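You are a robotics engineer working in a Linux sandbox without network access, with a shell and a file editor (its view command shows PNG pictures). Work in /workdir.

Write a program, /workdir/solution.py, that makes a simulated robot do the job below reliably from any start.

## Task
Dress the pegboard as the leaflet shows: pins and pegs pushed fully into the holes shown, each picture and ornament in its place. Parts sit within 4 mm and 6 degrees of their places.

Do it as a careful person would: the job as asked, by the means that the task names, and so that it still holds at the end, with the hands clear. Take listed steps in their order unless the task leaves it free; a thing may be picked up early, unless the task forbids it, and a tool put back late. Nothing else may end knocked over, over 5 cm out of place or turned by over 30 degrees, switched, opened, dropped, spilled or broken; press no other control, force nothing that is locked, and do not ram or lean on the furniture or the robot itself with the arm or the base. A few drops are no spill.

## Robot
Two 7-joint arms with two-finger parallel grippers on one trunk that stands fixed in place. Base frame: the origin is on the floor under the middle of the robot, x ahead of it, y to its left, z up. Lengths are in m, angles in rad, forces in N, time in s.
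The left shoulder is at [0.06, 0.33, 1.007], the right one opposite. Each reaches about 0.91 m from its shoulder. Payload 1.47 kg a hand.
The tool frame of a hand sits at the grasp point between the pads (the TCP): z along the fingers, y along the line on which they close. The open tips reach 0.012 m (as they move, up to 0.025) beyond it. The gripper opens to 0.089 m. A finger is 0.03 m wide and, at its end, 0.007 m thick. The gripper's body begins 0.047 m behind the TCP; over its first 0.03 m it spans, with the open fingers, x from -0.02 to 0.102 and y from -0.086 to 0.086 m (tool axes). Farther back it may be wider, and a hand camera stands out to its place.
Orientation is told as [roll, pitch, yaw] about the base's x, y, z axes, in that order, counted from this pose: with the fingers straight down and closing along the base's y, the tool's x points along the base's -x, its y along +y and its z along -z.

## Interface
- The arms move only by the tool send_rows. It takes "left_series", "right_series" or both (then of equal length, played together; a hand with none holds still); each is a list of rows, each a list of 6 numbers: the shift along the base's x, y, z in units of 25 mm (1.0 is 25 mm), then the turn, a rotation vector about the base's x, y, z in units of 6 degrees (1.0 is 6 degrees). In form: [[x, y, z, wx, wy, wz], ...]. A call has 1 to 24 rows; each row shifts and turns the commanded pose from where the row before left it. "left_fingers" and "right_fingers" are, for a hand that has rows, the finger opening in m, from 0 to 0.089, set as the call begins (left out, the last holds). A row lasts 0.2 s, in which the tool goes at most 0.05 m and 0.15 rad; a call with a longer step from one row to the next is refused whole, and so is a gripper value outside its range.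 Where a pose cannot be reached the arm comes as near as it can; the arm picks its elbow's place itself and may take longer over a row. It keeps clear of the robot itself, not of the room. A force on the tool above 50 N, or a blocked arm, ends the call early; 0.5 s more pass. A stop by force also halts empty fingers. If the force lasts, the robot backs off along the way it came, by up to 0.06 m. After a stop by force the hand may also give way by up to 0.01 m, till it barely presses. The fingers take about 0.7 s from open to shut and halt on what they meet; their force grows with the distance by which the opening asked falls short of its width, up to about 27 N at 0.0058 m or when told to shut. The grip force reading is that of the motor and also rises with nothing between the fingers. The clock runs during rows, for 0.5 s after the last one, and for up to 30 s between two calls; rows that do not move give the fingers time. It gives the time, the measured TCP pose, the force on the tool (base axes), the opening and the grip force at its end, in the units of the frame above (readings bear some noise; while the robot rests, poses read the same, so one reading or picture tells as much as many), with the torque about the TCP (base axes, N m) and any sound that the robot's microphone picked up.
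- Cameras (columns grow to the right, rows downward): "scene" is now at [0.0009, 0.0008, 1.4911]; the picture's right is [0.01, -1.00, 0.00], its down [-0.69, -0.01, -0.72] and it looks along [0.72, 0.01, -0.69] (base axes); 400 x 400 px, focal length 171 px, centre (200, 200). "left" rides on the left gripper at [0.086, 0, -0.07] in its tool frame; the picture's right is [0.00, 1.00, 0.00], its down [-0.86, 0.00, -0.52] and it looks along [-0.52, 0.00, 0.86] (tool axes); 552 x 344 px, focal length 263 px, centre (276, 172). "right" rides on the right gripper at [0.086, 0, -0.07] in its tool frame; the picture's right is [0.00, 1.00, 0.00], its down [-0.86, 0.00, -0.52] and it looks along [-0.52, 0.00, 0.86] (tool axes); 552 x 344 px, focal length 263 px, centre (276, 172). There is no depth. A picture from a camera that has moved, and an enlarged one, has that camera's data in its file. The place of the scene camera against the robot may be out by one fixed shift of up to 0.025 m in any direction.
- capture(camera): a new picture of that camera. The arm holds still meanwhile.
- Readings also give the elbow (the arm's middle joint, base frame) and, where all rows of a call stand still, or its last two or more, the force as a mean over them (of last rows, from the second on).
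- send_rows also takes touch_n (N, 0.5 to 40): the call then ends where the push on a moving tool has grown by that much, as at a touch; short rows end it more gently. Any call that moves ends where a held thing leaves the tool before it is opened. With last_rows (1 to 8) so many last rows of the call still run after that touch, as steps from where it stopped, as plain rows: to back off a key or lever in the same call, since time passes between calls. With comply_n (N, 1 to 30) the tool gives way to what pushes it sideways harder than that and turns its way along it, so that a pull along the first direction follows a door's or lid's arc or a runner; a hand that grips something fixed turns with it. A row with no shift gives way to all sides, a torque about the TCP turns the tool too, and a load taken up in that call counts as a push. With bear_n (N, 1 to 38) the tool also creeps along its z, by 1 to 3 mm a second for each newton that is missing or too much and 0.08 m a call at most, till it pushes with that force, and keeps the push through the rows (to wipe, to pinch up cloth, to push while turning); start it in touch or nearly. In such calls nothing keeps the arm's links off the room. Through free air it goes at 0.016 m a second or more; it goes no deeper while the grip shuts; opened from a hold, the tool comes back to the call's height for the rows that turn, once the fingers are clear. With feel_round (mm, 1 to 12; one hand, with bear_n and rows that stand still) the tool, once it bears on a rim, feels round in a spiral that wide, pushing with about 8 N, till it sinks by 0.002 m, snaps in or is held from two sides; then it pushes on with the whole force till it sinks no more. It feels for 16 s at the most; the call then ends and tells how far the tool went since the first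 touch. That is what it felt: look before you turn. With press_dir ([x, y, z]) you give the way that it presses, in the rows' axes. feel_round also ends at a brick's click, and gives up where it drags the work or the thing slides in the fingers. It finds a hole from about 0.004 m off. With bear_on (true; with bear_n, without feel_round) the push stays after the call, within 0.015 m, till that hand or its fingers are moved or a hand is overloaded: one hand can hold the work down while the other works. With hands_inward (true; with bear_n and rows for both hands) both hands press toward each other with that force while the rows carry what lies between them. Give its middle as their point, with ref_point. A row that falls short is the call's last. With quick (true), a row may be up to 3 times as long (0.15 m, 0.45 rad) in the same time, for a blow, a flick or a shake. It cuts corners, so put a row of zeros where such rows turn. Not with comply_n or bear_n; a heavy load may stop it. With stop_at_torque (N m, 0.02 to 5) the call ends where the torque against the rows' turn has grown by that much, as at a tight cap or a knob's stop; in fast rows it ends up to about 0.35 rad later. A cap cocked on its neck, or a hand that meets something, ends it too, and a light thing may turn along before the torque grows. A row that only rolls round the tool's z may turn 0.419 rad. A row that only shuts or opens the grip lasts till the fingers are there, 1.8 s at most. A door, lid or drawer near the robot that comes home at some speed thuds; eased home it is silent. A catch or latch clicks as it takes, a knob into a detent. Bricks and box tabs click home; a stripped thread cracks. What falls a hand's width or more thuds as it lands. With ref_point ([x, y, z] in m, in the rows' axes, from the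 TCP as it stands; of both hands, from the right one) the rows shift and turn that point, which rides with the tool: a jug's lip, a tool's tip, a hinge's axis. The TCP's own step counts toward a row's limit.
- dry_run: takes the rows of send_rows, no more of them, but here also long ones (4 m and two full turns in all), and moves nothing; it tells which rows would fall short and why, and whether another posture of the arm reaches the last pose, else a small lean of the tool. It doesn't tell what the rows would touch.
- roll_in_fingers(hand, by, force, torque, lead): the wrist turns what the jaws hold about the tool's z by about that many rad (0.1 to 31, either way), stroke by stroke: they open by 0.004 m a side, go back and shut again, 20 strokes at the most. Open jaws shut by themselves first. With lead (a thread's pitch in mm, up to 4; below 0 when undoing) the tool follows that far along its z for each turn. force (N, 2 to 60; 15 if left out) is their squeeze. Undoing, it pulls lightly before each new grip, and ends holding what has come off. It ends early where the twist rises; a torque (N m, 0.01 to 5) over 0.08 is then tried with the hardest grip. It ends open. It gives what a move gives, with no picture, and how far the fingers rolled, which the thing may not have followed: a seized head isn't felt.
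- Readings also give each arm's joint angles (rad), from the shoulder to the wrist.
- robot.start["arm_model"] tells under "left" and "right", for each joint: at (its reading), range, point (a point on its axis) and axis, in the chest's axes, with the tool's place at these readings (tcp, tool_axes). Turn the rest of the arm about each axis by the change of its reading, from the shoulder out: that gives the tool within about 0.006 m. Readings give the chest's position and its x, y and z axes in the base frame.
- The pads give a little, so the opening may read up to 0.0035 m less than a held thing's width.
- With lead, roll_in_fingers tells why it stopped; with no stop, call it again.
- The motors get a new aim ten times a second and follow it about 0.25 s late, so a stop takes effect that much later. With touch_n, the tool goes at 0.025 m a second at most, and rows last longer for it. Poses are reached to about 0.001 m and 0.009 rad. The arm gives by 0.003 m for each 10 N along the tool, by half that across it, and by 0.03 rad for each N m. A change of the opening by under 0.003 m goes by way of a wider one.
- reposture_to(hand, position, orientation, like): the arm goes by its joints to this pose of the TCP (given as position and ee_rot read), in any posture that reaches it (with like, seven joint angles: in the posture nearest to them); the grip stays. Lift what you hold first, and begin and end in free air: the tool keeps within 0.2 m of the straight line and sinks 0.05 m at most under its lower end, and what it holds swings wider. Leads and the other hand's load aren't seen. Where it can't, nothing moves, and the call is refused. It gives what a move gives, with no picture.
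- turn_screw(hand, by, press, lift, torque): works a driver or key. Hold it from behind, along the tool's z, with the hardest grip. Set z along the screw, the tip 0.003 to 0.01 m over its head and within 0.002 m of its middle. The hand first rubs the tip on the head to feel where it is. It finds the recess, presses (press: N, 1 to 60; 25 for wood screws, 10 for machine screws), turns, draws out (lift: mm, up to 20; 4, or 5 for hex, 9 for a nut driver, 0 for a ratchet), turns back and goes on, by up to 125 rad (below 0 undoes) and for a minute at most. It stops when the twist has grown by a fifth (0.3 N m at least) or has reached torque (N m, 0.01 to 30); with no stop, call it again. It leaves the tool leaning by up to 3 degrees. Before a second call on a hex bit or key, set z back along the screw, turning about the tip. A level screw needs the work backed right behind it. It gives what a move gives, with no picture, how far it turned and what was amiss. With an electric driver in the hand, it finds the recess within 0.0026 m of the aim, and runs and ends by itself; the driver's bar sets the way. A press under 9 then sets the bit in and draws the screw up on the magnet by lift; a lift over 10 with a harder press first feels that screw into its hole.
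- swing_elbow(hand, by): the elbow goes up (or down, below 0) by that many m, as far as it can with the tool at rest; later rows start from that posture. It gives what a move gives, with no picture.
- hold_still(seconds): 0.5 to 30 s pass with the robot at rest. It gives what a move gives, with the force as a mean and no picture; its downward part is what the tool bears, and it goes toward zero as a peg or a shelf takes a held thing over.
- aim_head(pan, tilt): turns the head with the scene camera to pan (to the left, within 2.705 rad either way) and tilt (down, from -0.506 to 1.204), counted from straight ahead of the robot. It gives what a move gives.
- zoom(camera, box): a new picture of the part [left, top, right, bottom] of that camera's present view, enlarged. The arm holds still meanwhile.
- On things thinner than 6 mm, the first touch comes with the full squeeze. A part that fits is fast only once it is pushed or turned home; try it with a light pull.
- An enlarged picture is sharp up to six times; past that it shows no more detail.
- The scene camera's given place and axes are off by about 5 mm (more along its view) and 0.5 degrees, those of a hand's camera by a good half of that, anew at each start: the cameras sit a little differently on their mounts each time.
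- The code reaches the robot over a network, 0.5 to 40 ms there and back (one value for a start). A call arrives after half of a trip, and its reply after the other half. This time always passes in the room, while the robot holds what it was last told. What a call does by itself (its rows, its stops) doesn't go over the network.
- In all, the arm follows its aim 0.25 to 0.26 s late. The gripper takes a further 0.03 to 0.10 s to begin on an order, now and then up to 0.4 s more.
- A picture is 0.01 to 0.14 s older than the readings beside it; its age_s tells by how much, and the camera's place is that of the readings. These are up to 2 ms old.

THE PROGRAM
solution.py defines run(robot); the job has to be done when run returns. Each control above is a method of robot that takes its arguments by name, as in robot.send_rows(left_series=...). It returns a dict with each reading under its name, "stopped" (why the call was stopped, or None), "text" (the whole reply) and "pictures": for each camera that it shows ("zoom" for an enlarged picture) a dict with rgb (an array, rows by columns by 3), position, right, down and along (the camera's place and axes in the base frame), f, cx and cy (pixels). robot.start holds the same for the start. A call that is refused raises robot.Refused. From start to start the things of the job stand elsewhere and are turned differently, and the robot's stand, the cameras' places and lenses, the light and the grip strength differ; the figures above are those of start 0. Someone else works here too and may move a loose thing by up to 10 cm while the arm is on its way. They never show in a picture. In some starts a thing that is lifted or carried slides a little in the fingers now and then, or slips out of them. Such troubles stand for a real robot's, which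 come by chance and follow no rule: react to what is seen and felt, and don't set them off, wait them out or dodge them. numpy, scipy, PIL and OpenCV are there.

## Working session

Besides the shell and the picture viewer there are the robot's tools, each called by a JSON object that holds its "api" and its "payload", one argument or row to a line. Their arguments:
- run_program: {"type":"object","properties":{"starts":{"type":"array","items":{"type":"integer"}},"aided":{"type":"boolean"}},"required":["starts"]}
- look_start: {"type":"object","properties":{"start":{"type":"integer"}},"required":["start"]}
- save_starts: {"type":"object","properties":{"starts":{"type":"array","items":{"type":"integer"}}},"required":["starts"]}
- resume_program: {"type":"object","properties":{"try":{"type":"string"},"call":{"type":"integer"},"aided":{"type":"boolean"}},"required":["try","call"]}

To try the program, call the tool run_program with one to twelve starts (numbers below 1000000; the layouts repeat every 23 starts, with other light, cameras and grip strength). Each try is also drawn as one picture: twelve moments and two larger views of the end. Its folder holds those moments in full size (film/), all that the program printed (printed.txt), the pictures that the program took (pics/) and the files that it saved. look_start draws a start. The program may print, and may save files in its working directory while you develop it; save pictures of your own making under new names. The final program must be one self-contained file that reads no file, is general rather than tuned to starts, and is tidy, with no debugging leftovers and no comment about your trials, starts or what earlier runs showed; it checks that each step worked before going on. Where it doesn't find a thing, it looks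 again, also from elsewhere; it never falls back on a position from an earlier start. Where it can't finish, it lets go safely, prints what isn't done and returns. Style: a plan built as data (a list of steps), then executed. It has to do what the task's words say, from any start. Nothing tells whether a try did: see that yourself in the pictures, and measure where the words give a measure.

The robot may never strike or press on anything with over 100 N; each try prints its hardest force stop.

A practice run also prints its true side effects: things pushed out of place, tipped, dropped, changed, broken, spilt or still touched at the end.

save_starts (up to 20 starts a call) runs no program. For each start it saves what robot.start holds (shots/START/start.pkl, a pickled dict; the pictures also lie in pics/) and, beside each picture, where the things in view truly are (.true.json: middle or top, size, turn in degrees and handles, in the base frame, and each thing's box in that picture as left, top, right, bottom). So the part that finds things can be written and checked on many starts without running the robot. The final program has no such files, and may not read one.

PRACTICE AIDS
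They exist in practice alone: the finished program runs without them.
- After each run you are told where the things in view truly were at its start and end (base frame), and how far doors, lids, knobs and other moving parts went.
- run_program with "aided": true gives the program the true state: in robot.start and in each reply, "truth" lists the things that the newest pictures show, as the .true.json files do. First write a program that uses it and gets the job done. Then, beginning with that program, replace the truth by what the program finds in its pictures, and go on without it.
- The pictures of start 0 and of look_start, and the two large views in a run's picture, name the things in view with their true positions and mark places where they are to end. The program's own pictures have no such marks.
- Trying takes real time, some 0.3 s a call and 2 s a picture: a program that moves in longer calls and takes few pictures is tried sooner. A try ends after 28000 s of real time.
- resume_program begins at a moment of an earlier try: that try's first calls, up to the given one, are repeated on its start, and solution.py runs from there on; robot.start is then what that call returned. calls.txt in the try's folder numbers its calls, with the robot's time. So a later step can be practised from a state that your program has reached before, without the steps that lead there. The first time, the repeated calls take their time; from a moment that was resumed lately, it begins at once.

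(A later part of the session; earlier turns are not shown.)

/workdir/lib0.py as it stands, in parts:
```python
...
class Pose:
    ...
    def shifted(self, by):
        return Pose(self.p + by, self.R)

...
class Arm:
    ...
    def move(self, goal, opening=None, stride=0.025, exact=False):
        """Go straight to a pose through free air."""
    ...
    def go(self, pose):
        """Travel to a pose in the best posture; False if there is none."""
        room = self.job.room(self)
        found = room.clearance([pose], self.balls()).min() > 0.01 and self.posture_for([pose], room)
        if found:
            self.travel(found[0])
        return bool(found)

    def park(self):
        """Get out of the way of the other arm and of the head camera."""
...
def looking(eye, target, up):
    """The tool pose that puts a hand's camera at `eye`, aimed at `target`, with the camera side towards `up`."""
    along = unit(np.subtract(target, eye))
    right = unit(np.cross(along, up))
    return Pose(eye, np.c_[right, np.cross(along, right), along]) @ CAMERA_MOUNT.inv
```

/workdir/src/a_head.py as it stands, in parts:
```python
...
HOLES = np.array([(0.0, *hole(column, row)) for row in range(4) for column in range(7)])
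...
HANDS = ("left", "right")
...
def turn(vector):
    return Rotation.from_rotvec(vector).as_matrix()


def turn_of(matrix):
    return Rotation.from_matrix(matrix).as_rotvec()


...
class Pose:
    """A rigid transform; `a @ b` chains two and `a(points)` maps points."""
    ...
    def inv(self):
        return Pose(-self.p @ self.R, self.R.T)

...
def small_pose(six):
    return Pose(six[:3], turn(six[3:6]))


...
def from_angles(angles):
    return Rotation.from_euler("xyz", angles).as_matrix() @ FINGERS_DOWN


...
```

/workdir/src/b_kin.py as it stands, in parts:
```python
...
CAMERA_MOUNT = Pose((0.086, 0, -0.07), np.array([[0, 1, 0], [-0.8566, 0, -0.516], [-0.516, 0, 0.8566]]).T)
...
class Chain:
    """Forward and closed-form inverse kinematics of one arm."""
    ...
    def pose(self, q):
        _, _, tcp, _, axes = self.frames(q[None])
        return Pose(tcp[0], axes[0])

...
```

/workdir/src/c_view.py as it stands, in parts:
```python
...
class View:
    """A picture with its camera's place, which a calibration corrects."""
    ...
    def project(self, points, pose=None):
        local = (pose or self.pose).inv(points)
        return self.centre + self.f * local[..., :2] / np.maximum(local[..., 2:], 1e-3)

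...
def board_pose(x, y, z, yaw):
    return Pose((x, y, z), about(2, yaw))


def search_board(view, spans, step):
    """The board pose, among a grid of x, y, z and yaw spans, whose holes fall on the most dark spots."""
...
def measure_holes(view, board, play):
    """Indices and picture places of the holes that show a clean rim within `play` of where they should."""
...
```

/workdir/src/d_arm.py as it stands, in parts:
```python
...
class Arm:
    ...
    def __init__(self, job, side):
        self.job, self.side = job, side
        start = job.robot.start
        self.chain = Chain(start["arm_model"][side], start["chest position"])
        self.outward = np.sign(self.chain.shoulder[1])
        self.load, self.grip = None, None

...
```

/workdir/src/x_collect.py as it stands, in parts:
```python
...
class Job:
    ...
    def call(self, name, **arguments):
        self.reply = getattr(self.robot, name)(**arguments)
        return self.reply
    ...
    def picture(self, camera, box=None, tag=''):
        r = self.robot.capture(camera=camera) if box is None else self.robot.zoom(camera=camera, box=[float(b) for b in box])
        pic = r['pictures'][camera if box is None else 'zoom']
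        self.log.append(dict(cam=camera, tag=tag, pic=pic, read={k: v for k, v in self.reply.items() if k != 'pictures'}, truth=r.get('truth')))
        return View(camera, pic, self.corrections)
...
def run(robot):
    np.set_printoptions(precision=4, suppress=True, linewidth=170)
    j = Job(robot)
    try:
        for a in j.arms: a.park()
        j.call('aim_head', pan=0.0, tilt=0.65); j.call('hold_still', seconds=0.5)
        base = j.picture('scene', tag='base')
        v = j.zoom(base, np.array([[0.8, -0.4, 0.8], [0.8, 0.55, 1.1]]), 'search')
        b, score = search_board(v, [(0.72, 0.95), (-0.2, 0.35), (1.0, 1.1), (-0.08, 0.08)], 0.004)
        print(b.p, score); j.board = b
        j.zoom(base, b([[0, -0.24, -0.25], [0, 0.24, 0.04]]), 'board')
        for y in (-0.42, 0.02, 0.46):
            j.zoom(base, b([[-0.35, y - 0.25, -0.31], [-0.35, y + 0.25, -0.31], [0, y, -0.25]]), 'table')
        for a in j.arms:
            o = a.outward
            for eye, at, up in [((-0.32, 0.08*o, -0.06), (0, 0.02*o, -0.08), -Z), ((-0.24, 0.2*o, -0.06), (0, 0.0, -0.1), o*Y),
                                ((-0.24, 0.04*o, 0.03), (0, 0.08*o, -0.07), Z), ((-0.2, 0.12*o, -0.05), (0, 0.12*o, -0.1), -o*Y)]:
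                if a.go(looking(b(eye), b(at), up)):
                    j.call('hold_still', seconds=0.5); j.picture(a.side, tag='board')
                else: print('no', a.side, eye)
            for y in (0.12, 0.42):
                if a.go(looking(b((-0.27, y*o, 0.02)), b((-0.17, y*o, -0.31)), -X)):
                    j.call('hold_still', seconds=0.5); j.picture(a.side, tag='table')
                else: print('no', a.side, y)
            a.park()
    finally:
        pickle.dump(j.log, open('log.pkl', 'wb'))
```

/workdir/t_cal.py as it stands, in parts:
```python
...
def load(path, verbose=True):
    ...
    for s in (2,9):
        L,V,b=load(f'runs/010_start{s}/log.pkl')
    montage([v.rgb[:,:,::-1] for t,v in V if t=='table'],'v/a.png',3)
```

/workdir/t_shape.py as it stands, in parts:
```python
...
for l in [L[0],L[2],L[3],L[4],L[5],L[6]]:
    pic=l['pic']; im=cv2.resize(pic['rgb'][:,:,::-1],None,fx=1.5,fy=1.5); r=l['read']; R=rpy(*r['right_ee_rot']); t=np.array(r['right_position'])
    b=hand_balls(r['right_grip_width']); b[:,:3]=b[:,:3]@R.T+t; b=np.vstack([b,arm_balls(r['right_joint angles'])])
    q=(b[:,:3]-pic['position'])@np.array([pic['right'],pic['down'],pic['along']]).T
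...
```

View /workdir/v/a.png

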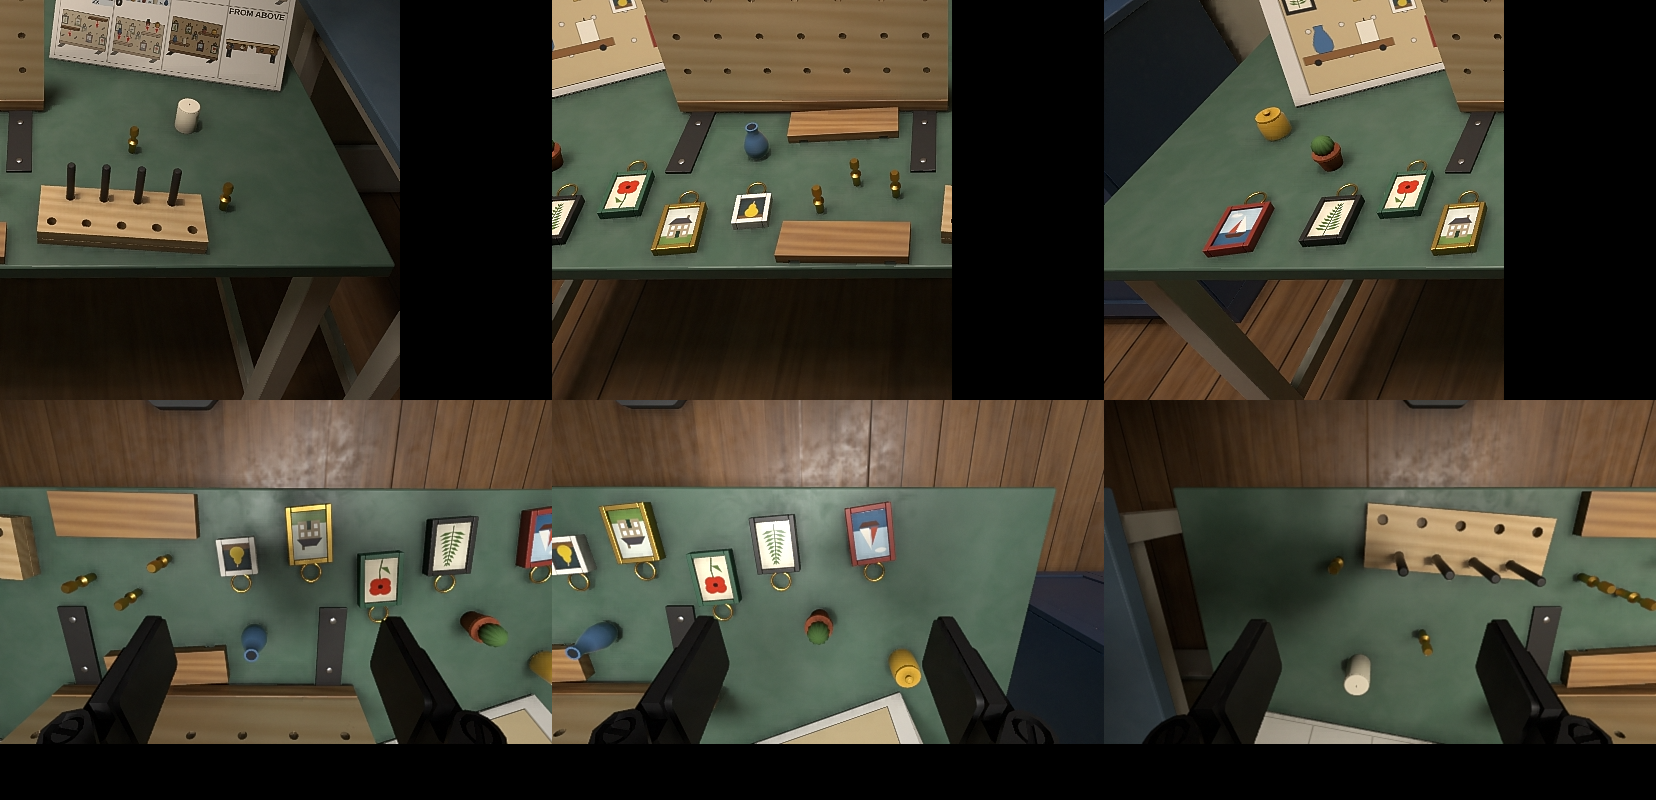

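```bash
cd /workdir; cat > t_cal2.py <<'EOF'
from t_cal import *
for s in (2,9):
    L,V,b=load(f'runs/010_start{s}/log.pkl',False)
    B=[v for t,v in V if t=='board'][1:]
    S=[(v,*measure_holes(v,b,0.003)) for v in B]
    print('start',s)
    # per view free pose
    for v,i,p in S:
        f=lambda x:(v.project(b(HOLES[i]),v.pose@small_pose(x))-p).ravel()
        r=least_squares(f,np.zeros(6),x_scale=1e-3); print('  ',v.camera,len(i),(r.x*1000).round(1),np.sqrt(np.mean(r.fun**2)).round(3))
    def mk(mask):
        def f(y):
            x=np.zeros(22); x[mask]=y
            bb=b@small_pose(x[:6]); out=[]
            for v,i,p in S:
                k=HANDS.index(v.camera); loc=(v.pose@small_pose(x[6+6*k:])).inv(bb(HOLES[i])); xy=loc[:,:2]/loc[:,2:]
                out.append((v.centre+v.f*(1+x[18+k])*xy*(1+x[20+k]*(xy**2).sum(1,keepdims=True))-p).ravel())
            return np.concatenate(out)
        r=least_squares(f,np.zeros(len(mask)),x_scale=1e-3); x=np.zeros(22); x[mask]=r.x; print((x*1000).round(1),np.sqrt(np.mean(r.fun**2)).round(3))
    mk(list(range(18))); mk(list(range(22)))
    for l in L:
        if l['tag']=='board' and l['cam']!='scene':
            h=l['cam']; t=Pose(l['read'][h+'_position'],from_angles(l['read'][h+'_ee_rot'])); v=View(h,l['pic'],None)
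            m=CAMERA_MOUNT.inv@t.inv@v.stated
            ch=Chain(pickle.load(open(f'shots/{s}/start.pkl','rb'))['arm_model'][h],l['read']['chest position']); e=t.inv@ch.pose(np.array(l['read'][h+'_joint angles']))
            print('   ',h,(m.p*1000).round(1),(turn_of(m.R)*1000).round(1),'fk',(e.p*1000).round(1),(turn_of(e.R)*1000).round(1))
EOF
python3 t_cal2.py
```

```text
start 2
   left 28 [-0.1 -0.1  0.6  1.1 -0.3 -0.1] 0.073
   left 24 [-0.4 -0.6  0.4 -2.1  0.5 -0. ] 0.091
   left 21 [-0.9 -0.2  0.3 -1.2  3.6  1.1] 0.111
   left 13 [-1.  -0.4  0.6 -0.9  4.9 -0.4] 0.124
   right 28 [ 1.1  1.2  0.3  2.4 -1.9 -0.4] 0.082
   right 24 [-0.2  1.1  0.2  4.  -0.1 -0.8] 0.08
   right 22 [-1.1 -0.1 -0.1  0.3  1.4 -0.6] 0.087
   right 13 [ 2.  -0.5  0.  -2.3 -6.5 -0.6] 0.101
[-0.1 -0.4 -0.   4.  -0.7  0.9 -0.4 -0.2  0.1 -0.3  0.8  3.7 -0.   0.2 -0.   0.4 -0.5  3.4  0.   0.   0.   0. ] 0.26
[-0.1 -0.3 -0.   3.8 -0.7  0.5 -0.2 -0.2  0.4 -0.2  0.3  3.5 -0.4  0.2 -1.6  0.3  0.8  3.4 -0.1  6.8 -2.6 -3.4] 0.245
    left [0.6 0.1 0.2] [-0.8 -0.5 -0.2] fk [-0.3  0.9  0.2] [-0.2  1.5 -0.9]
    left [ 0.  -0.6  0.2] [-0.8 -0.4  0.2] fk [ 0.6 -0.5  0. ] [ 1.3  0.6 -0.1]
    left [ 0.  -0.6  0.6] [-1.  -0.3 -0.5] fk [0.2 0.2 0. ] [-0.4 -0.6  0.4]
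    left [-0.5 -0.1  0.1] [-1.9 -0.3 -0.6] fk [ 0.3 -0.5  0. ] [ 0.2  0.4 -0.1]
    right [-0.5 -0.6 -0.7] [-2.   0.1 -0.6] fk [-0.1  0.4 -0.2] [ 0.3 -0.7 -1.4]
    right [ 0.6 -0.1 -0.8] [-1.7 -1.1 -1. ] fk [-1.   0.1 -0.3] [ 0.2 -1.2 -1. ]
    right [ 0.4  0.3 -0.4] [-1.5 -0.1 -0.1] fk [ 0.4 -0.5  0.2] [-0.7 -0.2  0.6]
    right [-0.4  0.2 -0.5] [-0.4 -0.  -2.1] fk [0.5 0.1 0.1] [ 2.4  0.8 -3.4]
start 9
   left 28 [-0.5  0.4  0.6  1.7  0.7  0.2] 0.086
   left 24 [-1.6 -0.2  0.5 -0.4  2.2  0.5] 0.085
   left 23 [-0.8  1.4  0.3  3.3  4.9  0.8] 0.109
   left 14 [-1.3  0.9  0.8  5.   5.8  1.3] 0.1
   right 28 [ 1.9  1.3 -0.   2.5 -2.5 -1.5] 0.064
   right 24 [ 0.3  2.  -0.1  5.9 -2.  -2.6] 0.073
   right 21 [-1.4  1.1 -0.6  3.9  2.  -1. ] 0.074
   right 12 [ 1.7 -0.7 -0.5 -2.4 -4.8 -1.2] 0.104
[ 0.1 -0.3  0.1  3.8  2.   1.8 -0.6  0.  -0.1  0.2  1.5  2.9 -0.3  0.2 -0.5  0.3  0.5  3.   0.   0.   0.   0. ] 0.425
[ 0.2 -0.3  0.1  3.6  1.9  1.3 -0.1  0.1 -0.8  0.4 -0.1  2.7 -1.   0.3 -3.2  0.4  2.7  3.2  5.  11.1 -6.8 -5.4] 0.4
    left [ 0.7  0.1 -0.2] [ 0.9 -2.4 -2.4] fk [0.3 0.3 0. ] [0.7 1.4 0.1]
    left [ 0.3 -0.7 -0.5] [-1.3 -0.8 -1.9] fk [ 0.   0.2 -0. ] [-0.3  0.8  0.5]
    left [-0.6 -0.4  0.1] [-3.3  2.4 -0.9] fk [-0.4 -0.1 -0.3] [-1.1 -0.9  0.8]
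    left [-0.5  0.1  0.1] [-0.8  2.5 -1.9] fk [ 0.  -0.   0.2] [-1.6 -0.6 -0.4]
    right [-1.1 -0.6 -0.2] [-0.5 -1.8 -1.6] fk [ 0.7 -0.2  0.5] [ 1.3  0.3 -0.9]
    right [ 0.5 -0.8 -0.7] [0.5 1.4 0.1] fk [ 0.   0.7 -0.3] [-1.4  0.8  2.5]
    right [1.  0.3 0.4] [-2.1  1.2 -1.3] fk [-0.8 -0.4 -0.4] [ 1.6 -0.7 -1.3]
    right [-0.7  0.4 -0.2] [-3.5 -0.8 -1.4] fk [-0.2 -0.3 -0. ] [-0.5 -1.2 -0.1]
```

```bash
cd /workdir; python3 - <<'EOF'
s=open('src/x_collect.py').read()
a=s.index("        for y in (-0.42"); b=s.index("    finally")
s=s[:a]+'''        rng = np.random.default_rng(1)
        for a in j.arms:
            o = a.outward; n = 0
            for k in range(60):
                ang = [np.pi, np.pi, np.pi, np.pi/2, np.pi/2, np.pi/2, 0, 0, 0, 0, 0, 0, -np.pi/2, -np.pi/2, -np.pi/2, -np.pi/2][n] + rng.uniform(-.4, .4)
                eye = (rng.uniform(-0.24, -0.15), o*rng.uniform(-0.05, 0.25), rng.uniform(-0.1, 0.08)); at = (0, eye[1]*0.5+rng.uniform(-.05,.05), -0.1)
                if a.go(looking(b(eye), b(at), np.cos(ang)*Z + np.sin(ang)*o*Y)):
                    j.call('hold_still', seconds=0.5); j.picture(a.side, tag='board'); n += 1
                    if n == 8:
                        j.call('hold_still', seconds=2); j.picture(a.side, tag='board')
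                        a.move(a.pose.shifted([0.002,0,0])); j.picture(a.side, tag='board')
                if n == 16: break
            a.park()
'''+s[b:]
open('solution.py','w').write(open('lib0.py').read()+s)
EOF
```

```text
(no output)
```

{"api": "run_program", "payload": {
  "starts": [9]
}}

```text
start 9: the program ran to its end; ended at 184 s after 120 calls; force stops 0; side effects: none; picture: runs/011_start9/film.png
truly, at the start (base frame, m): black shelf peg middle [0.601, -0.036, 0.794], turned -95.0 degrees; black shelf peg middle [0.597, -0.084, 0.794], turned -95.0 degrees; black shelf peg middle [0.593, -0.132, 0.794], turned -95.0 degrees; black shelf peg middle [0.589, -0.179, 0.794], turned -95.0 degrees; little oak shelf middle [0.539, 0.145, 0.749], turned 89.0 degrees; little oak shelf middle [0.767, 0.173, 0.749], turned -86.0 degrees; brass picture pin middle [0.625, 0.079, 0.766], turned -139.0 degrees; black-framed fern miniature middle [0.593, 0.568, 0.748], turned -85.0 degrees; brass picture pin middle [0.598, 0.188, 0.766], turned -138.0 degrees; gold-framed house miniature middle [0.578, 0.381, 0.748], turned -85.0 degrees; brass picture pin middle [0.648, 0.14, 0.766], turned 61.0 degrees; white-framed pear miniature middle [0.607, 0.286, 0.748], turned -85.0 degrees; brass picture pin middle [0.6, -0.259, 0.766], turned -176.0 degrees; red-framed boat miniature middle [0.579, 0.694, 0.748], turned -81.0 degrees; brass picture pin middle [0.713, -0.14, 0.766], turned 5.0 degrees; green-framed poppy miniature middle [0.64, 0.481, 0.748], turned -85.0 degrees
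truly, at the end (base frame, m): black shelf peg middle [0.601, -0.036, 0.794], turned -95.0 degrees; black shelf peg middle [0.597, -0.084, 0.794], turned -95.0 degrees; black shelf peg middle [0.593, -0.132, 0.794], turned -95.0 degrees; black shelf peg middle [0.589, -0.179, 0.794], turned -95.0 degrees; little oak shelf middle [0.539, 0.145, 0.749], turned 89.0 degrees; little oak shelf middle [0.767, 0.173, 0.749], turned -86.0 degrees; brass picture pin middle [0.625, 0.079, 0.766], turned -139.0 degrees; black-framed fern miniature middle [0.593, 0.568, 0.748], turned -85.0 degrees; gold-framed house miniature middle [0.578, 0.381, 0.748], turned -85.0 degrees; brass picture pin middle [0.648, 0.14, 0.766], turned 61.0 degrees; white-framed pear miniature middle [0.607, 0.286, 0.748], turned -85.0 degrees; brass picture pin middle [0.6, -0.259, 0.766], turned -176.0 degrees; red-framed boat miniature middle [0.579, 0.694, 0.748], turned -81.0 degrees; green-framed poppy miniature middle [0.64, 0.481, 0.748], turned -85.0 degrees; little blue vase middle [0.712, 0.305, 0.77], turned 67.0 degrees; little cream candle middle [0.769, -0.236, 0.764], turned -50.0 degrees
[0.792 0.22  1.06 ] 1.0000000149011612
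```

```bash
cd /workdir; cat > t_cal3.py <<'EOF'
from t_cal import *
L=pickle.load(open('runs/011_start9/log.pkl','rb')); cor={c:Pose() for c in ('left','right','scene')}
b=board_pose(0.806,0.23,1.046,0); st=pickle.load(open('shots/9/start.pkl','rb'))
for h in HANDS:
    S=[]; ch=Chain(st['arm_model'][h],st['chest position'])
    for l in L:
        if l['tag']=='board' and l['cam']==h:
            v=View(h,l['pic'],cor); bv,_=search_board(v,[(c-0.009,c+0.009) for c in b.p]+[(0,0)],0.002); i,p=measure_holes(v,bv,0.004)
            if len(i)>5: S.append((v,i,p,Pose(l['read'][h+'_position'],from_angles(l['read'][h+'_ee_rot'])),np.array(l['read'][h+'_joint angles'])))
    print(h,[len(s[1]) for s in S])
    def fit(name,n,model):
        def f(x):
            bb=b@small_pose(np.r_[x[:3],0,0,x[3]])
            return np.concatenate([(v.project(bb(HOLES[i]),model(x[10:],v,t,q)@small_pose(x[4:10]))-p).ravel() for v,i,p,t,q in S]+[x[10:]*20])
        r=least_squares(f,np.zeros(10+n),x_scale=1e-3); print(' ',name,np.sqrt(np.mean(r.fun**2)).round(3),(r.x*1000).round(1))
    fit('stated',0,lambda x,v,t,q:v.stated)
    fit('reading',0,lambda x,v,t,q:t@CAMERA_MOUNT)
    fit('fk',0,lambda x,v,t,q:ch.pose(q)@CAMERA_MOUNT)
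    fit('stated+rot',3,lambda x,v,t,q:Pose(v.stated.p,turn(x)@v.stated.R))
    fit('stated+world',3,lambda x,v,t,q:Pose((0,0,0),turn(x))@v.stated)
    fit('reading+rot',3,lambda x,v,t,q:Pose(t.p,turn(x)@t.R)@CAMERA_MOUNT)
    fit('stated+dq',7,lambda x,v,t,q:ch.pose(q+x)@ch.pose(q).inv@v.stated)
    fit('reading+dq',7,lambda x,v,t,q:ch.pose(q+x)@ch.pose(q).inv@t@CAMERA_MOUNT)
    fit('fk+dq',7,lambda x,v,t,q:ch.pose(q+x)@CAMERA_MOUNT)
    for v,i,p,t,q in S:
        c=t@CAMERA_MOUNT; e=ch.pose(q)
        print('    ',((v.stated.p-c.p)*1000).round(1),(turn_of(v.stated.R@c.R.T)*1000).round(1),'fk',((e.p-t.p)*1000).round(1),(turn_of(e.R@t.R.T)*1000).round(1)) if h=='left' else None
EOF
python3 t_cal3.py
```

```text
left [21, 17, 22, 18, 18, 14, 25, 24, 24, 24, 19, 18, 27, 27, 23, 18, 15, 12]
  stated 0.231 [-1.   0.1 -1.  -1.4  1.1  1.1 -1.3  0.1 -1.3 -1.5]
  reading 0.225 [-0.9  0.  -0.9  0.4  1.2  1.  -1.4 -0.8 -1.8 -3.4]
  fk 0.528 [-0.9  0.1 -0.9 -1.   1.   1.5 -1.3  0.8 -0.5 -3.1]
  stated+rot 0.173 [-0.6  0.7 -0.6  0.4  1.   1.2 -1.4  0.3 -0.9 -3.7  2.3 -2.3  1.4]
  stated+world 0.207 [-2.8 -1.9  1.1 -1.   1.1  1.1 -1.4  0.  -1.2 -3.6  2.1 -1.9 -0. ]
  reading+rot 0.215 [-0.7  0.2 -0.8  1.5  1.2  1.1 -1.4 -0.7 -1.5 -2.7 -0.5 -0.7  1.7]
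  stated+dq 0.202 [ -0.8   0.2  -1.3  -1.6   2.9   1.2  -1.1   0.3 -13.3  17.3  -0.    0.4  -0.4  -0.   -0.9  -0.1  22.2]
  reading+dq 0.219 [-0.7 -0.1 -0.9  0.3  0.8  1.  -1.2 -0.5  0.9 -7.8  0.  -0.   0.1 -0.1  0.1 -0.4 -5.3]
  fk+dq 0.468 [-2.  -0.3 -1.  -1.5  1.1  1.6 -2.  -1.  -0.1 -2.2 -0.   0.1  0.3  1.2  1.2  1.4  0. ]
     [-0.2  0.   0.2] [-1.6 -0.1 -1. ] fk [-0.2 -0.2 -0.3] [-0.1  0.6 -0.6]
     [-0.   1.   0.1] [-3.1 -0.8 -1.9] fk [-0.3 -0.6 -0.1] [-0.8  0.  -3.1]
     [-0.2  0.6  0.1] [-2.7  0.6 -1.1] fk [-0.5  0.1  0.2] [-0.3  1.3 -0.8]
     [-0.   0.8  0.4] [-1.5  0.1 -1.2] fk [-0.3 -0.1  0. ] [ 0.9 -1.6  0.7]
     [ 0.2  0.8 -0.1] [-2.6  1.4 -2.4] fk [ 0.  -0.3  0.2] [-1.5 -1.1 -0.7]
     [-0.   0.9 -0. ] [-2.7  0.5 -3.4] fk [ 0.1  0.1 -0. ] [ 0.8 -2.4 -1. ]
     [0.3 0.5 0.4] [-1.   2.8 -0.6] fk [0.1 0.4 0.5] [-0.1 -1.3  1. ]
     [0.2 0.7 0.4] [-0.9  2.6 -2.1] fk [-0.1  0.1  0.3] [ 1.7 -0.6 -1.2]
     [0.2 0.7 0.4] [-0.9  2.6 -2.1] fk [-0.1  0.1  0.3] [ 1.7 -0.6 -1.2]
     [0.  0.5 0.5] [-1.3  3.1 -0.3] fk [-0.3  0.5  0.4] [ 0.4 -0.3  2.1]
     [ 0.3  0.8 -0. ] [-1.7  2.4 -2.8] fk [0.1 0.1 0.4] [ 0.2 -1.8 -1. ]
     [0.2 0.3 0.4] [-0.6  2.  -0.6] fk [ 0.   1.1 -0.3] [ 1.4 -0.2  1.5]
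     [0.  0.6 0.4] [-1.5  2.6  0.1] fk [-0.2  0.5 -0. ] [-0.4  0.4  1.8]
     [ 0.2 -0.   0.6] [-0.5  2.9 -0.3] fk [-0.3 -0.1 -0.3] [1.1 1.2 0.4]
     [-0.3  0.4  0.2] [-2.2  1.3  0.9] fk [-0.6  0.1 -0.2] [-1.2  1.4  0.5]
     [-0.2  0.6 -0.1] [-1.7 -0.4  0.9] fk [-0.   0.6  0.7] [-0.7 -2.8  1.5]
     [-0.   0.3  0.3] [-2.   1.9  0.7] fk [-0.4 -0.2 -0.3] [-1.9  0.3 -0.8]
     [-0.1  0.4  0.2] [-2.6  0.8 -0.3] fk [-0.1 -0.1  0. ] [-1.5 -0.2 -0.4]
right [22, 25, 25, 17, 26, 16, 24, 19, 18, 19, 14, 23, 27, 21, 12, 17, 14, 26]
  stated 0.235 [-1.  -1.3 -1.7 -1.1  0.2 -0.1 -1.  -2.4  2.5 -0.3]
  reading 0.202 [-1.   0.1 -0.8  0.9 -0.  -0.4 -1.1 -3.7  3.3 -2.3]
  fk 0.652 [-0.8  0.3 -1.   2.1 -0.6 -0.3 -0.6 -3.6  3.5 -2.3]
  stated+rot 0.21 [-0.9 -0.9 -1.1  0.5  0.1 -0.2 -1.  -2.8  2.7 -1.1  0.9 -2.2  1.2]
  stated+world 0.227 [-2.6 -2.  -0.2 -0.9  0.1 -0.1 -1.  -2.5  2.7 -0.9  0.8 -1.7  0. ]
  reading+rot 0.194 [-1.2  0.4 -0.8  3.  -0.1 -0.4 -1.1 -3.7  3.5 -3.1  0.8 -0.   1.8]
  stated+dq 0.226 [ -0.8  -1.2  -1.6  -1.   -1.2  -0.1  -0.8  -2.3  10.6 -13.4  -0.   -0.1  -0.   -0.1  -0.3  -0.3  15.5]
  reading+dq 0.192 [-1.1  0.1 -0.8  0.9 -0.8 -0.3 -1.1 -3.8  7.6 -9.   0.  -0.1  0.1  0.1 -0.   0.1  7.9]
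  fk+dq 0.574 [-1.6 -0.5 -1.3  1.  -0.3  0.  -1.5 -4.6  3.3 -1.7 -0.   0.3 -0.3  0.5  0.   1.9  0. ]
```

```bash
cd /workdir && ls -la . src runs | head -80
```

```text
.:
total 128
drwxr-xr-x  8 agent agent  4096 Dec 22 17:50 .
drwxr-xr-x 22 root  root   4096 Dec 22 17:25 ..
-rw-r--r--  1 agent agent 27076 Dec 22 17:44 lib0.py
-rw-r--r--  1 agent agent   651 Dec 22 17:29 montage.py
drwxr-xr-x  2 agent agent  4096 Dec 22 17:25 pics
drwxr-xr-x 23 agent agent  4096 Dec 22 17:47 runs
drwxr-xr-x 14 agent agent  4096 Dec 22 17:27 shots
-rw-r--r--  1 agent agent 30058 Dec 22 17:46 solution.py
drwxr-xr-x  2 agent agent  4096 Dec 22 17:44 src
drwxr-xr-x  3 agent agent  4096 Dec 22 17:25 start0
-rw-r--r--  1 agent agent  2588 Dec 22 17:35 t_board.py
-rw-r--r--  1 agent agent  1322 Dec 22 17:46 t_cal.py
-rw-r--r--  1 agent agent  1594 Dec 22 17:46 t_cal2.py
-rw-r--r--  1 agent agent  1867 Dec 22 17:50 t_cal3.py
-rw-r--r--  1 agent agent  2074 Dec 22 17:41 t_shape.py
drwxr-xr-x  2 agent agent  4096 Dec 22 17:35 v
-rw-r--r--  1 agent agent  5184 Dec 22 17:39 xk.py

runs:
total 92
drwxr-xr-x 23 agent agent 4096 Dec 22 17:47 .
drwxr-xr-x  8 agent agent 4096 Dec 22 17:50 ..
drwxr-xr-x  3 agent agent 4096 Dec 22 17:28 002_start1
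drwxr-xr-x  4 agent agent 4096 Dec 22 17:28 003_start0
drwxr-xr-x  4 agent agent 4096 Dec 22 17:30 004_start1
drwxr-xr-x  4 agent agent 4096 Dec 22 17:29 004_start10
drwxr-xr-x  4 agent agent 4096 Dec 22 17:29 004_start11
drwxr-xr-x  4 agent agent 4096 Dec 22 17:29 004_start2
drwxr-xr-x  4 agent agent 4096 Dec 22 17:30 004_start3
drwxr-xr-x  4 agent agent 4096 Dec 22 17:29 004_start4
drwxr-xr-x  4 agent agent 4096 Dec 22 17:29 004_start5
drwxr-xr-x  4 agent agent 4096 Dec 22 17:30 004_start6
drwxr-xr-x  4 agent agent 4096 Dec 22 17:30 004_start7
drwxr-xr-x  4 agent agent 4096 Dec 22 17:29 004_start8
drwxr-xr-x  4 agent agent 4096 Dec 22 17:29 004_start9
drwxr-xr-x  4 agent agent 4096 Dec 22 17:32 005_start2
drwxr-xr-x  4 agent agent 4096 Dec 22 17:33 006_start2
drwxr-xr-x  4 agent agent 4096 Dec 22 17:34 007_start2
drwxr-xr-x  4 agent agent 4096 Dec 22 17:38 008_start2
drwxr-xr-x  4 agent agent 4096 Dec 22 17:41 009_start2
drwxr-xr-x  4 agent agent 4096 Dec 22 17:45 010_start2
drwxr-xr-x  4 agent agent 4096 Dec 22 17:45 010_start9
drwxr-xr-x  4 agent agent 4096 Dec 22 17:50 011_start9

src:
total 56
drwxr-xr-x 2 agent agent 4096 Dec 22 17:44 .
drwxr-xr-x 8 agent agent 4096 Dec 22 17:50 ..
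-rw-r--r-- 1 agent agent 4128 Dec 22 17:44 a_head.py
-rw-r--r-- 1 agent agent 7752 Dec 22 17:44 b_kin.py
-rw-r--r-- 1 agent agent 5794 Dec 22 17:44 c_view.py
-rw-r--r-- 1 agent agent 9402 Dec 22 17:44 d_arm.py
-rw-r--r-- 1 agent agent 2224 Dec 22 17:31 x_base.py
-rw-r--r-- 1 agent agent 3015 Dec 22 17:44 x_collect.py
-rw-r--r-- 1 agent agent 2960 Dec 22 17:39 x_kin.py
```

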